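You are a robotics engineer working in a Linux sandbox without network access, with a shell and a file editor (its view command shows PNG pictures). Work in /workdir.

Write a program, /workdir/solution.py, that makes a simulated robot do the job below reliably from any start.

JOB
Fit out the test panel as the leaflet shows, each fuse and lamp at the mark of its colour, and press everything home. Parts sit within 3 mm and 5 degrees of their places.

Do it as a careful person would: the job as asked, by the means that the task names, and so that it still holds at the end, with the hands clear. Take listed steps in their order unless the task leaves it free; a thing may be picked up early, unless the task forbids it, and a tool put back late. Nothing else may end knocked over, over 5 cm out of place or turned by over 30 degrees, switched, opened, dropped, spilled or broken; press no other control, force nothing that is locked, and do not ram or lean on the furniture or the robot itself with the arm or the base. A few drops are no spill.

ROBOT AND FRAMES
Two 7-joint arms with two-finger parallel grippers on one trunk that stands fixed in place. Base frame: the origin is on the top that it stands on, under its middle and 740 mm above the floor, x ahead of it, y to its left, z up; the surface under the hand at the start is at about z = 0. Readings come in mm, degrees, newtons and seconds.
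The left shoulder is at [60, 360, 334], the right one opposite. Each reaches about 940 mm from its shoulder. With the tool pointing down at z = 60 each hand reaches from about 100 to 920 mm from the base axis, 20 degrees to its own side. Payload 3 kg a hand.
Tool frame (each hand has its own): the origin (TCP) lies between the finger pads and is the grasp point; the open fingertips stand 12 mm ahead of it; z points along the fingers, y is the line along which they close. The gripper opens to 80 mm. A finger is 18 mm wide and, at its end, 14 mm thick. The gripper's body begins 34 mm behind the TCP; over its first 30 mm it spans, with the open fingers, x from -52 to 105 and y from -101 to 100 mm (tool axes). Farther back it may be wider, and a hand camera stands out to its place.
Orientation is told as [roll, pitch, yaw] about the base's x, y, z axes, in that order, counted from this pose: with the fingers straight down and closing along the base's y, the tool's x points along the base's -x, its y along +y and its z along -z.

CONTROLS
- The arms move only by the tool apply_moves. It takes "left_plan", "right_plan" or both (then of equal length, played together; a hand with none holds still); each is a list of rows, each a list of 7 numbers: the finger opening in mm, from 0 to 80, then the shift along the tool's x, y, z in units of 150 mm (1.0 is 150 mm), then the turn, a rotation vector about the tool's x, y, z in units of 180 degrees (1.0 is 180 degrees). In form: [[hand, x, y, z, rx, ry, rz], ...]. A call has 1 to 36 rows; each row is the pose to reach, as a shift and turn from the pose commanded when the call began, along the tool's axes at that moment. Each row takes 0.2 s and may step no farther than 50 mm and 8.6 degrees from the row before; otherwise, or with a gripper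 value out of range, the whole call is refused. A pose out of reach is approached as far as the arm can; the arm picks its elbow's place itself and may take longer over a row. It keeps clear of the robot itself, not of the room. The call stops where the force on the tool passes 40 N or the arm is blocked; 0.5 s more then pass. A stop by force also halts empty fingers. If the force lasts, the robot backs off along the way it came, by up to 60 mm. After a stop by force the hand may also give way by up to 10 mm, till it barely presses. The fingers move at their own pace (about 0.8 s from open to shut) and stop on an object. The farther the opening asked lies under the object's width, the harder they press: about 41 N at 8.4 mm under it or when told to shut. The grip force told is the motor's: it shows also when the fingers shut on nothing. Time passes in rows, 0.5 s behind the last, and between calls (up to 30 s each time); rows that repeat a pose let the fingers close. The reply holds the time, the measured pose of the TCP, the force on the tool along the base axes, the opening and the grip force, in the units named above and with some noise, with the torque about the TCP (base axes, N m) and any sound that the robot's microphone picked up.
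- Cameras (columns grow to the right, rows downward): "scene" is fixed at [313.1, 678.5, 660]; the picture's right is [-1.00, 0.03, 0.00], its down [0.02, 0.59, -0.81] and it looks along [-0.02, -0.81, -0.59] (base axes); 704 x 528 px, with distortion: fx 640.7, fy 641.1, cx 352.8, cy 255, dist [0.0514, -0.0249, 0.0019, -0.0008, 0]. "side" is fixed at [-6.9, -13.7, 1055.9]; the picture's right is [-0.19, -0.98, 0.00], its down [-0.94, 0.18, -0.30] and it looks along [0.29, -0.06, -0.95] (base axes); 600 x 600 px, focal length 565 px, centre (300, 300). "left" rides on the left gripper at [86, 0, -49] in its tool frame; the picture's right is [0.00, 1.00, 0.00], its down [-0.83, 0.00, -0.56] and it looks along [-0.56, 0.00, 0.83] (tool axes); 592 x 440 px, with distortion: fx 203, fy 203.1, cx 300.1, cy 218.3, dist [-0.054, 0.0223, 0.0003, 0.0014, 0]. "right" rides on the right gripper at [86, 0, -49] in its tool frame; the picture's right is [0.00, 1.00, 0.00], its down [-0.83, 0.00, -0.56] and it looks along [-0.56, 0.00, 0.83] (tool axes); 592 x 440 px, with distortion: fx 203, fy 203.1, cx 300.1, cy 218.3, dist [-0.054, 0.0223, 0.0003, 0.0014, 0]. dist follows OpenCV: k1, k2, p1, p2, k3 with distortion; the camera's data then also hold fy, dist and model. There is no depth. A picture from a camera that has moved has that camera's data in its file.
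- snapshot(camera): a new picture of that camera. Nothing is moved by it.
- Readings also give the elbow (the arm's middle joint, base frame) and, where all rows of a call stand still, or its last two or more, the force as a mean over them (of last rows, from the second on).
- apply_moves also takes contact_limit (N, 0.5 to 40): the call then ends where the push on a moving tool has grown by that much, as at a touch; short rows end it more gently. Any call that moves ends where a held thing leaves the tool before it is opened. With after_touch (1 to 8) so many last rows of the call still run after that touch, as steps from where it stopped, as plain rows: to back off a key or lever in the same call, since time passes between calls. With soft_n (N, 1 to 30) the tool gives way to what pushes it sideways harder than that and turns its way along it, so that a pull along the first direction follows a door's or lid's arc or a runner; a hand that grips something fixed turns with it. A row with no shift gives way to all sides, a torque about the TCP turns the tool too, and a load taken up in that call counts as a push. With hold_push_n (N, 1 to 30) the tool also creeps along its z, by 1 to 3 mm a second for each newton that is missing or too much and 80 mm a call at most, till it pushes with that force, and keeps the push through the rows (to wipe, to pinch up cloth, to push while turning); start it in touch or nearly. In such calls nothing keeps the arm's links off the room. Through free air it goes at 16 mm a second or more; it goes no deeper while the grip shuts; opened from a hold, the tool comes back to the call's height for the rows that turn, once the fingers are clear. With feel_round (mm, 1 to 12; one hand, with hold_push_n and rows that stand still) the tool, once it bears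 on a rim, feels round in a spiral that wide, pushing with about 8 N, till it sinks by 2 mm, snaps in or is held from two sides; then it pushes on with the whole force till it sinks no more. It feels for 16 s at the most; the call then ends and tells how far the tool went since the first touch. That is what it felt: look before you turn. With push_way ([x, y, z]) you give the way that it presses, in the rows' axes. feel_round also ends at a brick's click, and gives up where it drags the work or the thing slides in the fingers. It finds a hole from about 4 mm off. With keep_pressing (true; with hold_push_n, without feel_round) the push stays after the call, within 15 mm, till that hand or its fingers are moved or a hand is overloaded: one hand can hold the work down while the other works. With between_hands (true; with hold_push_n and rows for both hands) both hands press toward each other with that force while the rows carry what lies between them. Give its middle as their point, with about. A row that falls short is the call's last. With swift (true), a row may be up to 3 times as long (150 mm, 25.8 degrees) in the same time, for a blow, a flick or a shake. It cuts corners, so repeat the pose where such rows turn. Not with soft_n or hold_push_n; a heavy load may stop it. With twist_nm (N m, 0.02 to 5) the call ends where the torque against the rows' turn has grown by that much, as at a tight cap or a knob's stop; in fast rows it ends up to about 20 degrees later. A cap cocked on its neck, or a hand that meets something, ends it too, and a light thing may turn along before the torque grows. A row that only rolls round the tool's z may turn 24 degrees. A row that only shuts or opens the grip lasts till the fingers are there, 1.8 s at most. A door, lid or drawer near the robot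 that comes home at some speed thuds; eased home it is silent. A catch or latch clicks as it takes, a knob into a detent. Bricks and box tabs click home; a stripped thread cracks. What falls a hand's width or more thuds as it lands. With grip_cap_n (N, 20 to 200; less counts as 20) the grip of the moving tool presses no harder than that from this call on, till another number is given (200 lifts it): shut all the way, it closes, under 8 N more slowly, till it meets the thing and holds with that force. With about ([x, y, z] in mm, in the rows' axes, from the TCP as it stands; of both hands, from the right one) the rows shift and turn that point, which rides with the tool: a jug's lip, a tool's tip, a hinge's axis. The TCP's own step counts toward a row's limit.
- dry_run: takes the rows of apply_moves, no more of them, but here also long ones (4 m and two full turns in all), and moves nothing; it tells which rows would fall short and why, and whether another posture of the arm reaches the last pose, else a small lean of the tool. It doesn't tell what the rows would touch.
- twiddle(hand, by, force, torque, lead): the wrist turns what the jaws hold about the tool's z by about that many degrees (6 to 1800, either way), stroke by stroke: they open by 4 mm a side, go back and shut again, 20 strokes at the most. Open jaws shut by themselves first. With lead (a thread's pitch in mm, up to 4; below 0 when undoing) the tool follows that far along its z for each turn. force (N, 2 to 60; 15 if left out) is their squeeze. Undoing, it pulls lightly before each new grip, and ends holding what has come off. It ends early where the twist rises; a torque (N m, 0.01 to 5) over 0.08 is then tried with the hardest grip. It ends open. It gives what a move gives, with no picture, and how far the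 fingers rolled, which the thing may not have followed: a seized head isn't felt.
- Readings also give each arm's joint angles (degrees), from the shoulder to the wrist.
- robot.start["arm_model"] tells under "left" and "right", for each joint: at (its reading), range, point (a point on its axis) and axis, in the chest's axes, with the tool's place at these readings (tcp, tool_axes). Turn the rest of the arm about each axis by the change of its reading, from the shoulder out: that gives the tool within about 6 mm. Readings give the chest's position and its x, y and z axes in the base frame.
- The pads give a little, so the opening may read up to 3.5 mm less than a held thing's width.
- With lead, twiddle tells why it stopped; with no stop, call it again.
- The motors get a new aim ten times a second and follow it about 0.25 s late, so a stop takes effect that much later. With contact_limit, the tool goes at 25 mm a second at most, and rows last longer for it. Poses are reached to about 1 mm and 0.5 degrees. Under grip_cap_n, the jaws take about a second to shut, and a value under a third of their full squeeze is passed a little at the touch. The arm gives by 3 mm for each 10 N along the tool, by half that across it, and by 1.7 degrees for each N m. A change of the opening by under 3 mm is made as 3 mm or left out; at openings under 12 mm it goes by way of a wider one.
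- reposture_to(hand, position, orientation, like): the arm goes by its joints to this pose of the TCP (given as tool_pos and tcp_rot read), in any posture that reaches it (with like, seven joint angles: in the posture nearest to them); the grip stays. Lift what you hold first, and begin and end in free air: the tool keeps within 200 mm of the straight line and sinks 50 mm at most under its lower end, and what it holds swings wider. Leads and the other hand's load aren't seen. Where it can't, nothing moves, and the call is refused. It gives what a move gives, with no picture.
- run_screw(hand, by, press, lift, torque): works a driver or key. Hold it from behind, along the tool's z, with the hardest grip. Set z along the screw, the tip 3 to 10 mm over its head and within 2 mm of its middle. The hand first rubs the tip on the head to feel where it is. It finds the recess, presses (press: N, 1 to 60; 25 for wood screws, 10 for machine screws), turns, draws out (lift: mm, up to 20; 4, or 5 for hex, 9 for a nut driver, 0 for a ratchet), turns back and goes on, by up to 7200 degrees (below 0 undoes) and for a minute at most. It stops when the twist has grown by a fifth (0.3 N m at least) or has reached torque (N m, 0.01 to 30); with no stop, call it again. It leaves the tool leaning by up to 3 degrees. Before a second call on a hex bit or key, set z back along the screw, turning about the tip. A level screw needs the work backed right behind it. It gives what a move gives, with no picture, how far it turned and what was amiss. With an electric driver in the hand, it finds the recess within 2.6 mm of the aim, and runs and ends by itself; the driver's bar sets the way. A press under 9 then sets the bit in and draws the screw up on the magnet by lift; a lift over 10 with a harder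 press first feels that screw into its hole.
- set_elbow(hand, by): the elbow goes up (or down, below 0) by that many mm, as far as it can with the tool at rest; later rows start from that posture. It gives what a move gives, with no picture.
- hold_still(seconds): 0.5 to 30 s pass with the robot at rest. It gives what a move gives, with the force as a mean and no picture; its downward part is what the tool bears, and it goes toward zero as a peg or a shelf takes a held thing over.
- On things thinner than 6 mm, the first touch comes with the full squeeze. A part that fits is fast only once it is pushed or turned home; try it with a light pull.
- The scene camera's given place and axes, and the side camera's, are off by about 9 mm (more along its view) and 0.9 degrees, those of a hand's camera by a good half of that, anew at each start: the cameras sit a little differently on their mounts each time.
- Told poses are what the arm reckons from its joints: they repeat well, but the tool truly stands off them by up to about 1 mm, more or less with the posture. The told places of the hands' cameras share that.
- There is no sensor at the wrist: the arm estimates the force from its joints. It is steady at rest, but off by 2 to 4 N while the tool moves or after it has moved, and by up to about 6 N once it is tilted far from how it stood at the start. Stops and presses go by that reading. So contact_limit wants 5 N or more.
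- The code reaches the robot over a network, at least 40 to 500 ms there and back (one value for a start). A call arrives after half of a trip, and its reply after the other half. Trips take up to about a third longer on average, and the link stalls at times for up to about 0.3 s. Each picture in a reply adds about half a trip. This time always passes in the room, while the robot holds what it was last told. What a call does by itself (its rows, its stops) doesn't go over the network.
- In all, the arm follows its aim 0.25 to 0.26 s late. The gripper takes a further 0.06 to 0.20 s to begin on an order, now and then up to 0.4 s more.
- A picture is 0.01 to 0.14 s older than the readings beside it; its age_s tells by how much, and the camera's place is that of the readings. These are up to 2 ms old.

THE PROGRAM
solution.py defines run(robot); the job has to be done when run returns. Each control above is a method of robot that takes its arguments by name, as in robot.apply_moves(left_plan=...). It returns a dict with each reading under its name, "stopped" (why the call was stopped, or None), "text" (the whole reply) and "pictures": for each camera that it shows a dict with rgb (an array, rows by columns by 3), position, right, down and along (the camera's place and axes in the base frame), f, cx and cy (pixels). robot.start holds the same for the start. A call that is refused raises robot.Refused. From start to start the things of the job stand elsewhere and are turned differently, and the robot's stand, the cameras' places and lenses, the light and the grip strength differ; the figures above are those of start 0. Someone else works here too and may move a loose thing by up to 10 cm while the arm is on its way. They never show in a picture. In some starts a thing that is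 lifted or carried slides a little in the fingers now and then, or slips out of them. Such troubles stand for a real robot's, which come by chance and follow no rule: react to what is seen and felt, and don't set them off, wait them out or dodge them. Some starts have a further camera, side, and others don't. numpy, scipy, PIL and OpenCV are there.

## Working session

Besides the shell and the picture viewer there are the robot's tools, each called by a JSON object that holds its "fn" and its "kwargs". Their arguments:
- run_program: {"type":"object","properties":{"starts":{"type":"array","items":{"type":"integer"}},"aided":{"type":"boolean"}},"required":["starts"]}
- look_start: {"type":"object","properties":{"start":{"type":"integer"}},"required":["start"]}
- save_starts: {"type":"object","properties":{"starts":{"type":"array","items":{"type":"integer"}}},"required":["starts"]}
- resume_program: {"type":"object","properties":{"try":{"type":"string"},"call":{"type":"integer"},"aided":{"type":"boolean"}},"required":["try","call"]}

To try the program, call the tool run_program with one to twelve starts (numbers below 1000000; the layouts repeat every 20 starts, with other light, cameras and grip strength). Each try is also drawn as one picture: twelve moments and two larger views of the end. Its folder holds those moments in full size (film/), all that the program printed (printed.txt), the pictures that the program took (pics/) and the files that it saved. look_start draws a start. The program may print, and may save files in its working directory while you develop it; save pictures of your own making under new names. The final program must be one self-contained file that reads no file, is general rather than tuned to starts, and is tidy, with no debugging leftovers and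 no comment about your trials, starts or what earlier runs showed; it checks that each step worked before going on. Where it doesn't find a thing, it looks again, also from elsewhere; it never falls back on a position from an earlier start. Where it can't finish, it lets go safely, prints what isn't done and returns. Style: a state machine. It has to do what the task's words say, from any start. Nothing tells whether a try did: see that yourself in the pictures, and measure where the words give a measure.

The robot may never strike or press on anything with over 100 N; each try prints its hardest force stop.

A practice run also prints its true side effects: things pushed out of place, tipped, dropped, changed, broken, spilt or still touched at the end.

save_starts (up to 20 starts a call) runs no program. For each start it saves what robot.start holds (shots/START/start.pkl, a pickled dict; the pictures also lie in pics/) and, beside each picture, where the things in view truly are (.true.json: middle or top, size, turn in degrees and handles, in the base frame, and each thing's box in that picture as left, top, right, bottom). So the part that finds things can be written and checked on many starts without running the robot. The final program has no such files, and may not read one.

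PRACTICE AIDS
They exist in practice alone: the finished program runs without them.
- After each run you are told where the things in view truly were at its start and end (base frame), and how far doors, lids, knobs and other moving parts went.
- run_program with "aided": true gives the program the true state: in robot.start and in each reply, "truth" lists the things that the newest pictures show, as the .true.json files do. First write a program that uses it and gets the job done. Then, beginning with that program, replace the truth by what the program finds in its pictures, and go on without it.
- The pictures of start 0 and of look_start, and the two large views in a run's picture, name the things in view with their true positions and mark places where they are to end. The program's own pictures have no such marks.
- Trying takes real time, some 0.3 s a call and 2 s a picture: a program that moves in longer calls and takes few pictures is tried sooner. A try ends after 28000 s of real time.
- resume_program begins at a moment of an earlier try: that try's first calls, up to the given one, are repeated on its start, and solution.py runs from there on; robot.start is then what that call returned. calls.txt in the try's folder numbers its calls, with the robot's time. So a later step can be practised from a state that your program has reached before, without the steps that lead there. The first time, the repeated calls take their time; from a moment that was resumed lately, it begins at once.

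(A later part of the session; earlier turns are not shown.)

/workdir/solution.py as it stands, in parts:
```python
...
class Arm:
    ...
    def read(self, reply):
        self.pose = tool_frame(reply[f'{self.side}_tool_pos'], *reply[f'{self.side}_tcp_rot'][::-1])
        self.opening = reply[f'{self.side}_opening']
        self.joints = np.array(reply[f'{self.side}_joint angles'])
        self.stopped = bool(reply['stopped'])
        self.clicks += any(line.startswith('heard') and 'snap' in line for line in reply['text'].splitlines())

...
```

```bash
cd /workdir; sed -n 1066,1420p solution.py
```

```text
# ---------------------------------------------------------------- the job

@dataclass(eq=False)
class Part:
    kind: Kind
    step: int               # of the leaflet
    seat: np.ndarray        # its home in the panel's frame
    body: Body = None       # where it is; None while it is missing
    sure: bool = False      # the way it stands or lies is known well
    home: bool = False
    tries: int = 0
    not_at: list = field(default_factory=list)      # places where a close look did not show it


def parts_list(marks):
    """The parts in the order of the leaflet's steps."""
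    columns = list(zip(COLUMNS, marks))[::-1]
    steps = [[(FUSES[colour], FUSE_X, y) for y, colour in columns],
             [(COVER, FUSE_X, y) for y, _ in columns],
             [(LAMPS[colour], LAMP_X, y) for y, colour in columns],
             [(SMALL_CAN, CAN_X, ROWS[1]), (BIG_CAN, CAN_X, ROWS[0])],
             [(KNOB, *KNOB_AT)],
             [(RELAY, RELAY_X, y) for y in ROWS]]
    return [Part(kind, step, frame((x, y, kind.seated))) for step, places in enumerate(steps) for kind, x, y in places]


class State(Enum):
    SURVEY = auto()
    NEXT_PART = auto()
    SEARCH = auto()
    PLAN = auto()
    APPROACH = auto()
    GRASP = auto()
    LIFT = auto()
    CARRY = auto()
    ALIGN = auto()
    PRESS = auto()
    RELEASE = auto()
    VERIFY = auto()
    SET_DOWN = auto()
    PUT_BACK = auto()
    DROPPED = auto()
    FIND_PANEL_AGAIN = auto()
    FINISH = auto()
    DONE = auto()


SEEN, PLAINLY_SEEN = 0.45, 0.6      # scores of a sighting
MOST_TRIES = 30
LOOKOUTS = ([(340, 160), (380, 300), (340, 440)],
            [(450, 20), (280, 20), (280, 230), (450, 230), (450, 560), (280, 560)])
CALIBRATION_ANGLES = ((0, 15), (-40, 15), (0, 0), (40, 15), (0, 35))


class Job:
    """The state machine. Each state is the method of its name and returns the next state."""

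    def __init__(self, robot):
        self.robot = robot
        self.arms = [Arm(robot, side) for side in ('left', 'right')]
        self.panel = self.board = None
        self.parts, self.holders = [], []
        self.part = self.route = None
        self.homeward = False   # the route ends in the part's socket
        self.held = None        # the pose of the part in the tool frame, while it is in the fingers
        self.lost_near = None   # where a part has just gone missing
        self.failed = []        # picks of the part in work that went wrong
        self.seatings = 0

    def run(self):
        state = State.SURVEY
        while state is not State.DONE:
            try:
                state = getattr(self, state.name.lower())()
            except (self.robot.Refused, Stuck) as trouble:
                print(f'Cannot go on: {trouble}')
                state = State.DONE if state is State.FINISH else State.FINISH

    # ------------------------------------------------------------ what is known

    def others(self, but=None):
        """The panel and all parts but the one in work, or but the given one."""
        return [self.panel] + [part.body for part in self.parts if part.body and part is not (but or self.part)]

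    def floors(self):
        return [self.board, Body([PLATE], self.panel.pose)]

    def obstacles(self):
        """The things to keep off; beyond the board's far edge the leaflet's slope counts as solid."""
        far = self.board.points[:, 0].max()
        slope = [box(far + 518 + 0.55 * z, 0, 0, z + 10, 1000, 1700) for z in range(0, 260, 10)]
        return [self.board] + self.others() + self.holders + [Body(slope, np.eye(4))]

    def load(self, tool):
        """The held part, with the tool at this pose."""
        return Body(self.part.kind.solids, tool @ self.held)

    def seat(self):
        return self.panel.pose @ self.part.seat

    def goal(self):
        """Where the held part is to go; a socket is taken where it was last seen."""
        if not self.homeward:
            return self.route.goal
        turn = heading((inv(self.seat()) @ self.route.goal)[:3, 0])
        return self.seat() @ frame(yaw=15 * round(turn / 15))

    def swung_too_far(self):
        return self.arm.strain(self.goal() @ inv(self.held)) == np.inf

    def goal_tool(self):
        """The tool's pose with the part at its goal, or the planned one if the hand cannot be turned that far."""
        return self.goal() @ (self.route.grip if self.swung_too_far() else inv(self.held))

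    def off_seat(self, body):
        """How far a part is beside its home and above it, and by how many degrees it is turned."""
        local = inv(self.seat()) @ body.pose
        shift = placed(local, body.solids[0].middle) - body.solids[0].middle
        period = self.part.kind.period
        turn = abs(wrapped(heading(local[:3, 0]), period)) if period else 0
        return norm(shift[:2]), shift[2], max(tilt_of(local), turn)

    def move_panel(self, pose):
        for part in self.parts:
            if part.home:
                part.body.pose = pose @ inv(self.panel.pose) @ part.body.pose
        self.panel = Body(self.panel.solids, pose)

    def lose(self, part):
        part.not_at.append(part.body.middle)
        self.lost_near, part.body = part.body.middle, None

    def free_spots(self):
        """Places to set a part down at, on the board or on the table at its ends, as (cost, point)."""
        relief = Relief(self.obstacles())
        half = np.ptp(BOARD.points[:, :2], axis=0) / 2
        grid = [*product(*map(np.linspace, 25 - half, half - 25, (9, 25)), [0]),
                *product((30, 110), (-half[1] - 110, half[1] + 110), [0])]
        grid = placed(self.board.pose, BOARD.middle + grid)
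        grid[:, 2] = Relief([self.board]).under(grid)
        room = sum(relief.under(grid, margin) < grid[:, 2] + 1 for margin in range(10, 101, 10))
        costs = np.where(room > 3, 6 * (10 - room) + 0.04 * norm(grid - self.part.body.middle, axis=1), np.inf)
        spots = []
        while len(spots) < 24 and costs.min() < np.inf:
            spots.append((costs.min(), grid[costs.argmin()]))
            costs[norm(grid - spots[-1][1], axis=1) < 70] = np.inf
        return spots

    def goal_stages(self):
        """Where the part can be taken, as (cost, pose): home, or a free spot, there upright, lying or upside down.

        Low stances are steadier. Where the hand cannot get low enough, the part is let go a little above the spot.
        """
        kind, spots = self.part.kind, self.free_spots()
        home = [(abs(yaw) * (not kind.period), self.seat() @ frame(yaw=yaw))
                for yaw in ROUND if yaw % (kind.period or 15) == 0]
        upright = [(cost + 10 * fall + 0.3 * abs(wrapped(yaw, kind.period or 15)), frame(spot + (0, 0, fall), yaw))
                   for (cost, spot), yaw, fall in product(spots, ROUND, (0, 6))]

        def resting(tilt, falls=(0,), spins=(0,)):
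            stances = [(Body(kind.solids, stance).middle, stance @ frame(yaw=spin))
                       for stance, spin in product(kind.stances, spins) if abs(tilt_of(stance) - tilt) < 45]
            return [(cost + 5 * fall + 8 * z, frame(spot + (0, 0, fall), yaw) @ shifted(stance, -x, -y))
                    for (cost, spot), yaw, fall, ((x, y, z), stance) in product(spots[:12], ROUND[::3], falls, stances)]

        detours = [resting(90)]
        if tilt_of(self.part.body.pose) > 135:
            detours = [resting(90, (0, 10, 20), range(0, 1 if kind.period else 180, 30)), resting(180)]
        return [goals for goals in (home, upright, *detours) if goals]

    # ------------------------------------------------------------ moving about

    def use(self, arm):
        """Makes an arm the working one, after parking the other."""
        if arm is not self.arm:
            self.park()
            self.arm = arm

    def park(self):
        arm = self.arm
        if not arm.is_at(arm.rest):
            self.go(arm.rest)
        if not arm.is_at(arm.rest) or np.abs(arm.joints - arm.easy).max() > 25:
            arm.unwind()
        if not arm.is_at(arm.rest):
            raise Stuck(f'the {arm.side} arm cannot be parked')

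    def reaches(self, arm, poses):
        self.use(arm)
        return arm.reaches(poses)

    def cross(self, target, rise_only=False):
        """Goes to above a pose, high enough to clear all that is known, with room for a load to slide."""
        arm, part = self.arm, self.part
        height, bodies = target[2, 3], []
        if self.panel:
            bodies = self.obstacles() + ([part.body] if part and part.body and self.held is None else [])
        relief = Relief(bodies)
        for pose in [arm.aim] + tool_path(arm.aim, target, int(norm((target - arm.aim)[:3, 3]) / 15) + 16):
            height = max(height, pose[2, 3] + 12 - relief.gap(hand_at(pose, max(arm.asked, arm.opening)), 10))
            if self.held is not None:
                height = max(height, pose[2, 3] + 26 - relief.gap(self.load(pose).points, 25))
        if height > arm.aim[2, 3] + 3 and not arm.move(shifted(arm.aim, z=height - arm.aim[2, 3]), step=30):
            return False
        return rise_only or arm.move(shifted(target, z=height - target[2, 3]))

    def travel(self, target):
        """As cross; if the arm runs into its limits, it unwinds and sets out once more."""
        if self.cross(target):
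            return True
        if self.arm.stopped:
            return False
        self.arm.unwind()
        return not self.arm.stopped and self.cross(target)

    def go(self, target):
        return self.cross(target) and (self.arm.pose[2, 3] < target[2, 3] + 5 or self.arm.move(target))

    def let_go(self):
        arm, part = self.arm, self.part
        part.body, part.sure, self.held = part.kind.unspun(self.load(arm.pose)), False, None
        arm.set_fingers(arm.opening + SPARE_AT_PLACE)
        arm.rise(35)

    def look_around(self, stations):
        """Pictures of both hands, each from these stations on its own side."""
        views = []
        for arm in sorted(self.arms, key=lambda arm: arm is not self.arm):
            self.use(arm)
            arm.asked = 80
            for x, y in stations:
                self.go(arm.lookout(x, arm.sign * y))
                views.append(arm.look())
        return views

    def look_over(self, point, height):
        """Pictures of the working hand from three sides of a point."""
        views = []
        for x, y in ((40, -60), (90, 0), (40, 60)):
            self.go(self.arm.lookout(np.clip(point[0] + x, 250, 470), point[1] + y, height))
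            views.append(self.arm.look())
        return views

    # ------------------------------------------------------------ looking

    def area_around(self, low, high, margin):
        """The lowest and highest (x, y) to search; it ends at the board's far edge, where the leaflet stands."""
        return low[:2] - margin, np.minimum(high[:2] + margin, (self.board.points[:, 0].max() + 5, np.inf))

    def board_area(self, margin):
        return self.area_around(self.board.points.min(0), self.board.points.max(0), margin)

    def spot_missing(self, views, area, fallen):
        """Searches the pictures for all missing parts."""
        floor, sightings = Relief(self.floors()), []
        missing = [part for part in self.parts if not part.body]
        known = [self.panel] + [part.body for part in self.parts if part.body]
        for kind in dict.fromkeys(part.kind for part in missing):
            stances = kind.stances if fallen else [frame((0, 0, kind.raised))]
            sockets = [self.panel.pose @ part.seat for part in missing if part.kind is kind and fallen]
            not_at = [point for part in missing if part.kind is kind for point in part.not_at]
            sightings += [(score - 0.1 * sum(norm(body.middle - point) < 10 for point in not_at), kind, body)
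                          for score, body in find_part(kind, views, stances, area, floor.under, known, sockets)]
        for score, kind, body in ranked(sightings):
            part = next((part for part in missing if part.kind is kind and not part.body), None)
            free = all(norm(body.middle - other.body.middle) > 18 or kind is COVER and other.kind in FUSES.values()
                       for other in self.parts if other.body)
            if part and free and score > SEEN:
                part.body, part.sure = body, body.level and not fallen

    def check_neighbours(self, view):
        """Counts as missing the waiting parts that this picture should show well, but does not."""
        for part in self.parts:
            if part.body and part.sure and not part.home and part is not self.part:
                others = self.others(but=part)
                points = part.body.points
                if norm(part.body.middle - view.pose[:3, 3]) < 260 and view.shows(points, others[1:]).mean() > 0.9:
                    score, body = sighting(part.kind, part.body, [view], others, 3)
                    if score < 0.7 * SEEN or norm(body.middle - part.body.middle) > 6:
                        self.lose(part)

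    def follow(self, views):
        """(score, body) of the part in work in close pictures; if there is doubt, all around it is searched."""
        part, others, floor = self.part, self.others(), Relief(self.floors()).under
        score, body = sighting(part.kind, part.body, views, others, 3, floor)
        if not part.sure:
            area = self.area_around(part.body.middle, part.body.middle, 120)
            for rival, elsewhere in find_part(part.kind, views, part.kind.stances, area, floor, others)[:1]:
                if rival > score + 0.04:
                    score, body = rival, elsewhere
        if part.kind in (BIG_CAN, SMALL_CAN) and len(views) > 1 and 45 < tilt_of(body.pose) < 135:
            body = part.kind.unspun(right_way_round(body, views))
        return score, body

    def measure_held(self, view):
        """Measures how the part sits in the fingers now; tells whether the picture bears that out.

        A slide straight down is tried first; only if that fits badly may the part be off to a side, or have swung.
        """
        solids, expected = self.part.kind.solids, view.tool @ self.held
        contrast = Contrast(solids, [view], ())
        pivot = frame(view.tool[:3, 3], tool_angles(view.tool)[0])

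        def best_of(slides, asides, swings, spread):
            fits = []
            for slide, aside, swing in product(slides, asides, swings):
                guess = Body(solids, nudged(expected, np.array([0, aside, -slide, 0, swing, 0.0]), pivot))
                body, support = fit_pose([view], guess, spread, (), (2.5, 1.5), pivot)
                score = (contrast(body, [view])[0] + 2 * support) / (3 * self.part.kind.plain)
                fits.append((score - 0.04 * bool(slide or swing), body))
            return max(fits, key=lambda fit: fit[0])

        tight, loose = (0.1, 1, 2, 0.2, 0.3, 0.4), (2, 1, 2, 1, 5, 1)
        score, body = best_of(range(-6, 25, 2), [0], [0], tight)
        for wider in ((range(-6, 25, 3), (-3, -1.5, 1.5, 3), [0], tight),
                      (range(-6, 25, 6), [0], range(-40, 41, 8), loose)):
            if score < 0.7 and (rival := best_of(*wider))[0] > score + 0.1:
                score, body = rival
        if score > 0.7 * SEEN:
            self.held = inv(view.tool) @ body.pose
        return score > 0.7 * SEEN

    def measure_panel(self, view, part):
        """Corrects the panel's place by its fittings around the socket in work; tells whether they are there."""
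        blockers, fits = self.others()[1:] + [part], []
        for x, y in product((0, -2.5, 2.5), repeat=2):
            guess = Body(self.panel.solids, shifted(self.panel.pose, x, y))
            panel, support = fit_pose([view], guess, (1.5, 1.5, 0.15, 0.01, 0.01, 0.3), blockers,
                                      pivot=frame(self.seat()[:3, 3]), within=130)
            fits.append((support - 0.03 * bool(x or y), panel))
        support, panel = max(fits, key=lambda fit: fit[0])
        if support > 0.55:
            self.move_panel(panel.pose)
        return support > 0.4

    def calibrate_camera(self, arm, survey):
        self.use(arm)
        views = [view for view in survey if view.camera is arm.camera]
        for distance in (175, 200, 160):
            for yaw, pitch in CALIBRATION_ANGLES:
                tool = tool_frame(self.panel.pose[:3, 3], yaw, pitch)
                aim = arm.camera.seat[:3, 3] + distance * np.array([-0.25, 0, 0.97])
                self.go(tool @ frame(-aim))
                views.append(arm.look())
            panel, support = calibrate(arm.camera, views, self.panel)
            if support > 0.58:
                self.move_panel(frame(panel.pose[:3, 3], heading(panel.pose[:3, 0])))
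                return True
        return False

    # ------------------------------------------------------------ states: finding things

    def survey(self):
```

```bash
cd /workdir; sed -n 1420,1740p solution.py
```

```text
    def survey(self):
        """Finds the panel, calibrates both hand cameras on it, and finds the parts."""
        for arm in self.arms:
            arm.rise(max(0, 280 - arm.pose[2, 3]))
            arm.move(shifted(arm.rest, z=arm.pose[2, 3] - arm.rest[2, 3]))
            if not arm.move(arm.rest):
                arm.unwind()
            arm.easy = arm.joints
        views, found = [], None
        for stations in LOOKOUTS:
            views += self.look_around(stations)
            for arm in self.arms:
                pixels = np.vstack([view.rgb.reshape(-1, 3) for view in views if view.camera is arm.camera])
                arm.camera.white = pixels[pixels[:, 2] >= np.percentile(pixels[:, 2], 97)].mean(0)
            if found := find_panel(views):
                break
        if not found:
            print('The panel was not found.')
            return State.FINISH
        panel, marks = found
        self.panel = Body(panel.solids, frame((*panel.pose[:2, 3], PANEL_TOP), heading(panel.pose[:3, 0])))
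        self.board = Body([BOARD], self.panel.pose)
        self.parts = parts_list(marks)
        for arm in sorted(self.arms, key=lambda arm: arm is not self.arm):
            if not self.calibrate_camera(arm, views):
                print(f'The {arm.side} camera could not be calibrated.')
                return State.FINISH
        for view in views:
            view.maps.clear()
        self.board.pose = self.panel.pose
        self.spot_missing(views, self.board_area(0), fallen=False)
        self.holders = [Body(part.kind.holder, frame(part.body.pose[:3, 3], heading(self.board.pose[:3, 0])))
                        for part in self.parts if part.body and part.kind.holder]
        return State.NEXT_PART

    def next_part(self):
        """Within a step, a part that is hard to get at waits for the others, which may make room."""
        waiting = [part for part in self.parts if not part.home]
        self.part = min(waiting, key=lambda part: (part.step, part.tries), default=None)
        self.failed.clear()
        return State.PLAN if self.part else State.FINISH

    def search(self):
        """Looks for missing parts: near where one was lost, then from more and more places."""
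        near, self.lost_near = self.lost_near, None
        if near is not None:
            self.use(max(self.arms, key=lambda arm: arm.sign * near[1] + 260 * (arm is self.arm)))
            self.arm.asked = 80
            views = self.look_over(near, 170)
            self.check_neighbours(views[1])
            self.lost_near = None
            self.spot_missing(views, self.area_around(near, near, 170), fallen=True)
        for stations, margin in zip(LOOKOUTS, (100, 300)):
            if not all(part.body for part in self.parts):
                self.spot_missing(self.look_around(stations), self.board_area(margin), fallen=True)
        if self.part.body:
            return State.PLAN
        print(f'The {self.part.kind.name} was not found.')
        return State.FINISH

    def find_panel_again(self):
        """The panel is not where it was: finds it from above, with the part still in hand."""
        self.part.tries += 1
        back = inv(self.panel.pose)
        fitted = [Body(part.kind.solids, back @ part.body.pose) for part in self.parts if part.home]
        found = find_panel(self.look_over(placed(self.panel.pose, (MARK_X, COLUMNS[1], 0)), 220), fitted)
        if found:
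            pose = found[0].pose
            self.move_panel(frame((*pose[:2, 3], self.panel.pose[2, 3]), heading(pose[:3, 0])))
        if self.arm.opening < 5:
            return State.DROPPED
        return State.CARRY if self.part.tries < MOST_TRIES else State.PUT_BACK

    # ------------------------------------------------------------ states: taking a part

    def plan(self):
        """Chooses the route: home if possible, else a detour that stands the part up or brings it to more room."""
        part = self.part
        part.tries += 1
        if part.tries > MOST_TRIES:
            return State.FINISH
        if not part.body or self.lost_near is not None:
            return State.SEARCH
        stages, relief = self.goal_stages(), Relief(self.obstacles())
        arms = sorted(self.arms, key=lambda arm: arm is not self.arm)
        for stage in range(int(tilt_of(part.body.pose) > 45), len(stages)):
            self.route = Planner(part.kind, stages, relief, arms, self.reaches).route(part.body, stage, self.failed)
            if self.route:
                self.homeward = stage == 0
                self.use(self.route.arm)
                return State.APPROACH
        self.park()
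        self.lose(part)
        part.tries += 4
        return State.NEXT_PART

    def pick_failed(self):
        self.failed.append((self.arm, self.part.body.pose @ self.route.grip))
        return State.PLAN

    def hover(self):
        """A pose over the part to look from: with the hand set straight, if the arm reaches that."""
        above = shifted(self.part.body.pose @ self.route.grip, z=30)
        yaw, pitch, _ = tool_angles(above)
        straight = tool_frame(above[:3, 3], yaw, max(pitch, 5))
        alike = norm(turn_between(above, straight)) < 6
        return straight if alike or self.arm.reaches([shifted(straight, z=50), straight]) else above

    def approach(self):
        """Hovers over the part and looks, until it is seen where the hand expects it."""
        arm, part = self.arm, self.part
        planned = part.body
        arm.asked = self.route.opening
        for _ in range(8):
            hover = self.hover()
            if not self.travel(hover):
                self.park()
                return self.pick_failed()
            views = [arm.look()]
            for side in () if part.sure and part.body.level else (-30, 30):
                self.cross(shifted(hover, *placed(frame(yaw=tool_angles(hover)[0]), (45, side, 0))))
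                views.append(arm.look())
            score, body = self.follow(views)
            off = norm(body.middle - part.body.middle)
            self.check_neighbours(views[0])
            if len(views) == 1 and (score < PLAINLY_SEEN or off > 5):
                part.sure = False
                continue
            if score < SEEN:
                self.lose(part)
                return State.PLAN
            part.body, part.sure = body, True
            moved = norm(body.middle - planned.middle) > 5 or norm(turn_between(body.pose, planned.pose)) > 6
            if moved or self.lost_near is not None:
                return State.PLAN
            if off < 1.5:
                return State.GRASP
        return State.PLAN

    def grasp(self):
        """Goes down round the part, looks once more, and shuts the fingers."""
        arm, part, route = self.arm, self.part, self.route
        target = part.body.pose @ route.grip
        if not self.travel(shifted(target, z=30)):
            self.park()
            return self.pick_failed()
        height, empty = arm.aim[2, 3], False
        if arm.feel(target, limit=10):
            score, body = sighting(part.kind, part.body, [arm.look()], self.others(), 0.7)
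            seen = score > 0.7 * SEEN and norm(body.middle - part.body.middle) < 2
            if seen or self.failed:
                arm.set_fingers(0)
                if -4 < arm.opening - route.width < 2.5:
                    return self.taken(body if seen else part.body)
                empty = arm.opening < 5
                arm.set_fingers(route.opening)
        arm.rise(height - arm.aim[2, 3])
        part.sure = False
        self.pick_failed()
        if empty:
            self.lose(part)
        return State.PLAN

    def taken(self, body):
        """Notes how the part is held. One that stands in its socket already is pressed without lifting it."""
        self.held = inv(self.arm.pose) @ body.pose
        self.held[1, 3] -= placed(self.held, self.route.grip[:3, 3])[1]
        self.seatings = 0
        beside, above, turn = self.off_seat(body)
        started = self.homeward and beside < 2 and above < self.part.kind.entry and turn < 8
        return State.PRESS if started else State.LIFT

    def lift(self):
        arm = self.arm
        if not arm.feel(shifted(arm.aim, z=18), step=4.5, limit=9) and arm.stopped and arm.opening > 5:
            beside, above, _ = self.off_seat(self.load(arm.pose))
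            if self.homeward and beside < 5 and above < self.part.kind.entry:
                return State.PRESS
        if arm.opening > 5:
            self.cross(self.goal_tool(), rise_only=True)
        return self.grip_trouble(arm.look()) or State.CARRY

    def grip_trouble(self, view):
        """The state to go on with if the part is lost, or is not held well enough for its socket; else None."""
        if self.arm.opening < 5:
            return State.DROPPED
        well_held = self.measure_held(view) and not self.swung_too_far()
        return State.PUT_BACK if self.homeward and not well_held and len(self.failed) < 3 else None

    def carry(self):
        arm = self.arm
        for _ in range(3):
            if self.travel(shifted(self.goal_tool(), z=self.part.kind.entry)):
                return State.ALIGN if self.homeward else State.SET_DOWN
            if trouble := self.grip_trouble(arm.look()):
                return trouble
        return State.PUT_BACK

    # ------------------------------------------------------------ states: fitting it

    def align(self):
        """Lowers the part to just over its socket, measuring both in the same pictures."""
        arm = self.arm
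        for _ in range(6):
            view = arm.look()
            if trouble := self.grip_trouble(view):
                return trouble
            if not self.measure_panel(view, self.load(view.tool)):
                return State.FIND_PANEL_AGAIN
            hover = shifted(self.goal_tool(), z=self.part.kind.entry + 5)
            miss = (hover - arm.aim)[:3, 3]
            there = norm(miss[:2]) < 1.5 and abs(miss[2]) < 3
            if not there and (norm(miss[:2]) > 2 or miss[2] > 0):
                arm.feel(shifted(hover, z=max(0, -miss[2])))
            if arm.feel(hover) and there:
                break
            if arm.stopped and arm.opening > 5:
                arm.rise(8)
        return State.PRESS

    def press(self):
        """Pushes the part in until it is at its depth and, if it is of that sort, has clicked.

        Failing that it is tried with a light pull: if it comes out, it is seated anew, in the end with a new grip.
        """
        arm, kind = self.arm, self.part.kind
        arm.clicks = 0
        self.seatings += 1
        arm.feel(shifted(self.goal_tool(), z=-1), step=2.5, limit=6)
        for attempt in range(3):
            if arm.opening < 5:
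                return State.DROPPED
            arm.push_down(min(kind.push + 3 * attempt, 30), 14, soft_n=3)
            _, above, _ = self.off_seat(self.load(arm.pose))
            arm.ease()
            if above < 1 and (arm.clicks or not kind.clicks):
                return State.RELEASE
            if above > 2 and not arm.clicks and attempt < 2:
                arm.rise(3)
                arm.push_down(kind.push, 3, feel_round=3)
        if arm.clicks or self.seatings >= 3 and not kind.clicks:
            return State.RELEASE
        if self.seatings >= 3:
            self.let_go()
            return self.pick_failed()
        if arm.feel(shifted(self.goal_tool(), z=kind.entry + 8), limit=12) or arm.opening < 5:
            return State.ALIGN
        return State.RELEASE

    def release(self):
        self.let_go()
        return State.VERIFY

    def verify(self):
        part, view = self.part, self.arm.look()
        self.measure_panel(view, part.body)
        home = Body(part.kind.solids, self.goal())
        body, support = fit_pose([view], home, (0.4, 0.4, 2, 1, 3, 2), self.others(), (3, 2, 1.5))
        beside, above, turn = self.off_seat(body)
        part.home = support > 0.45 and beside < 2.5 and above < 2.5 and turn < 4.5
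        if part.home:
            part.body = home
        return State.NEXT_PART if part.home else State.PLAN

    # ------------------------------------------------------------ states: mending and ending

    def lower_until_it_rests(self):
        """Sets the held part down on what is under it, as far as there is room for the hand, and notes it there."""
        arm, relief = self.arm, Relief(self.obstacles())
        way = min(relief.gap(self.load(arm.aim).points, 0) + 8,
                  relief.gap(hand_at(arm.aim, arm.opening + SPARE_AT_PLACE), 1))
        arm.feel(shifted(arm.aim, z=-max(way, 0)), step=3, limit=6)
        self.let_go()

    def set_down(self):
        """Ends a detour: the part is left on a free spot, to be taken anew."""
        self.measure_held(self.arm.look())
        self.travel(self.goal_tool())
        if self.arm.opening < 5:
            return State.DROPPED
        self.lower_until_it_rests()
        self.failed.clear()
        self.park()
        return State.PLAN

    def put_back(self):
        """Takes a part that is not held well back to where it came from."""
        self.pick_failed()
        self.travel(self.part.body.pose @ self.route.grip)
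        if self.arm.opening < 5:
            return State.DROPPED
        self.lower_until_it_rests()
        return State.PLAN

    def dropped(self):
        self.lost_near = self.arm.pose[:3, 3]
        self.held = self.part.body = None
        self.part.not_at.clear()
        self.failed.clear()
        self.arm.rise(40)
        return State.PLAN

    def finish(self):
        """Sets down what is held, clears the hand, and says what is not done."""
        if self.held is not None:
            self.arm.rise(10)
            self.lower_until_it_rests()
        self.park()
        missing = [part.kind.name for part in self.parts if not part.home]
        if missing or not self.parts:
            print('Not done:', ', '.join(missing) or 'no part was fitted')
        else:
            print('All parts are fitted and pressed home.')
        return State.DONE


def run(robot):
    Job(robot).run()
```

```bash
cd /workdir; cat > dev/unused.py <<'EOF'
import ast, re, collections
src = open('/workdir/solution.py').read()
t = ast.parse(src)
loads = collections.Counter()
attrs = collections.Counter()
for n in ast.walk(t):
    if isinstance(n, ast.Name) and isinstance(n.ctx, ast.Load): loads[n.id] += 1
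    if isinstance(n, ast.Attribute) and isinstance(n.ctx, ast.Load): attrs[n.attr] += 1
for n in ast.walk(t):
    if isinstance(n, (ast.Import, ast.ImportFrom)):
        for a in n.names:
            nm = a.asname or a.name
            if not loads[nm]: print('unused import', nm)
    if isinstance(n, (ast.FunctionDef, ast.ClassDef)):
        if not loads[n.name] and not attrs[n.name] and not n.name.startswith('__') and not attrs[n.name.upper()]:
            print('unused def', n.name)
    if isinstance(n, ast.Name) and isinstance(n.ctx, ast.Store) and not loads[n.id] and not attrs[n.id] and n.id != '_':
        print('unused name', n.id, n.lineno)
    if isinstance(n, ast.Attribute) and isinstance(n.ctx, ast.Store) and not attrs[n.attr]:
        print('unused attr', n.attr, n.lineno)
for f in ast.walk(t):
    if isinstance(f, ast.FunctionDef):
        l = {n.id for n in ast.walk(f) if isinstance(n, ast.Name) and isinstance(n.ctx, ast.Load)}
        s = {n.id for n in ast.walk(f) if isinstance(n, ast.Name) and isinstance(n.ctx, ast.Store)}
        a = {x.arg for x in f.args.args}
        u = (s | a) - l - {'_', 'self'}
        if u: print(f.name, 'unused locals', u)
print('long', [i + 1 for i, l in enumerate(src.splitlines()) if len(l) > 120])
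print('open(', 'open(' in src, 'truth' in src, [l for l in src.splitlines() if 'print' in l])
EOF
python dev/unused.py; free -g; df -h /workdir | tail -1; ls runs/032_start73; head -c 1500 runs/032_start73/calls.txt
```

```text
long []
open( False False ["                print(f'Cannot go on: {trouble}')", "            print('The panel was not found.')", "                print(f'The {arm.side} camera could not be calibrated.')", "        print(f'The {self.part.kind.name} was not found.')", "            print('Not done:', ', '.join(missing) or 'no part was fitted')", "            print('All parts are fitted and pressed home.')"]
               total        used        free      shared  buff/cache   available
Mem:               3           0           3           0           0           3
Swap:              0           0           0
/dev/vda        252G   18G   64G  23% /
calls.txt
film
film.png
log.pkl
log.txt
pics
printed.txt
solution.py
1 1.0 s apply_moves
2 3.6 s apply_moves
3 5.0 s apply_moves
4 6.0 s apply_moves
5 7.6 s apply_moves
6 9.0 s apply_moves
7 11.3 s apply_moves
8 11.4 s snapshot
9 13.1 s apply_moves
10 13.2 s snapshot
11 14.9 s apply_moves
12 15.0 s snapshot
13 16.1 s apply_moves
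14 18.3 s apply_moves
15 18.4 s snapshot
16 20.0 s apply_moves
17 20.1 s snapshot
18 21.8 s apply_moves
19 21.9 s snapshot
20 29.2 s apply_moves
21 29.4 s snapshot
22 31.5 s apply_moves
23 31.6 s snapshot
24 32.6 s apply_moves
25 35.1 s apply_moves
26 35.2 s snapshot
27 37.6 s apply_moves
28 37.8 s snapshot
29 40.2 s apply_moves
30 40.3 s snapshot
31 49.2 s apply_moves
32 51.6 s apply_moves
33 55.2 s apply_moves
34 55.3 s snapshot
35 57.4 s apply_moves
36 57.5 s snapshot
37 58.6 s apply_moves
38 61.0 s apply_moves
39 61.0 s snapshot
40 63.5 s apply_moves
41 63.6 s snapshot
42 66.1 s apply_moves
43 66.2 s snapshot
44 89.3 s dry_run
45 89.4 s dry_run
46 89.5 s dry_run
47 92.3 s apply_moves
48 92.4 s snapshot
49 94.0 s apply_moves
50 96.2 s apply_moves
51 96.3 s snapshot
52 97.9 s apply_moves
53 99.7 s apply_moves
54 100.9 s apply_moves
55 101.0 s snapshot
56 103.9 s apply_moves
57 104.0 s snapshot
58 106.3 s apply_moves
59 106.5 s snapshot
60 108.0 s apply_moves
61 110.2 s apply_moves
62 113.5 s apply_moves
63 115.3 s apply_moves
64 117.2 s apply_moves
65 118.6 s apply_moves
66 118.6 s snapshot
67 119.5 s dry_run
68 119.6 s dry_run
69 119.7 s dry_run
70 121.7 s apply_moves
71 121.8 s snapshot
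72 123.3 s apply_moves
73 12
```

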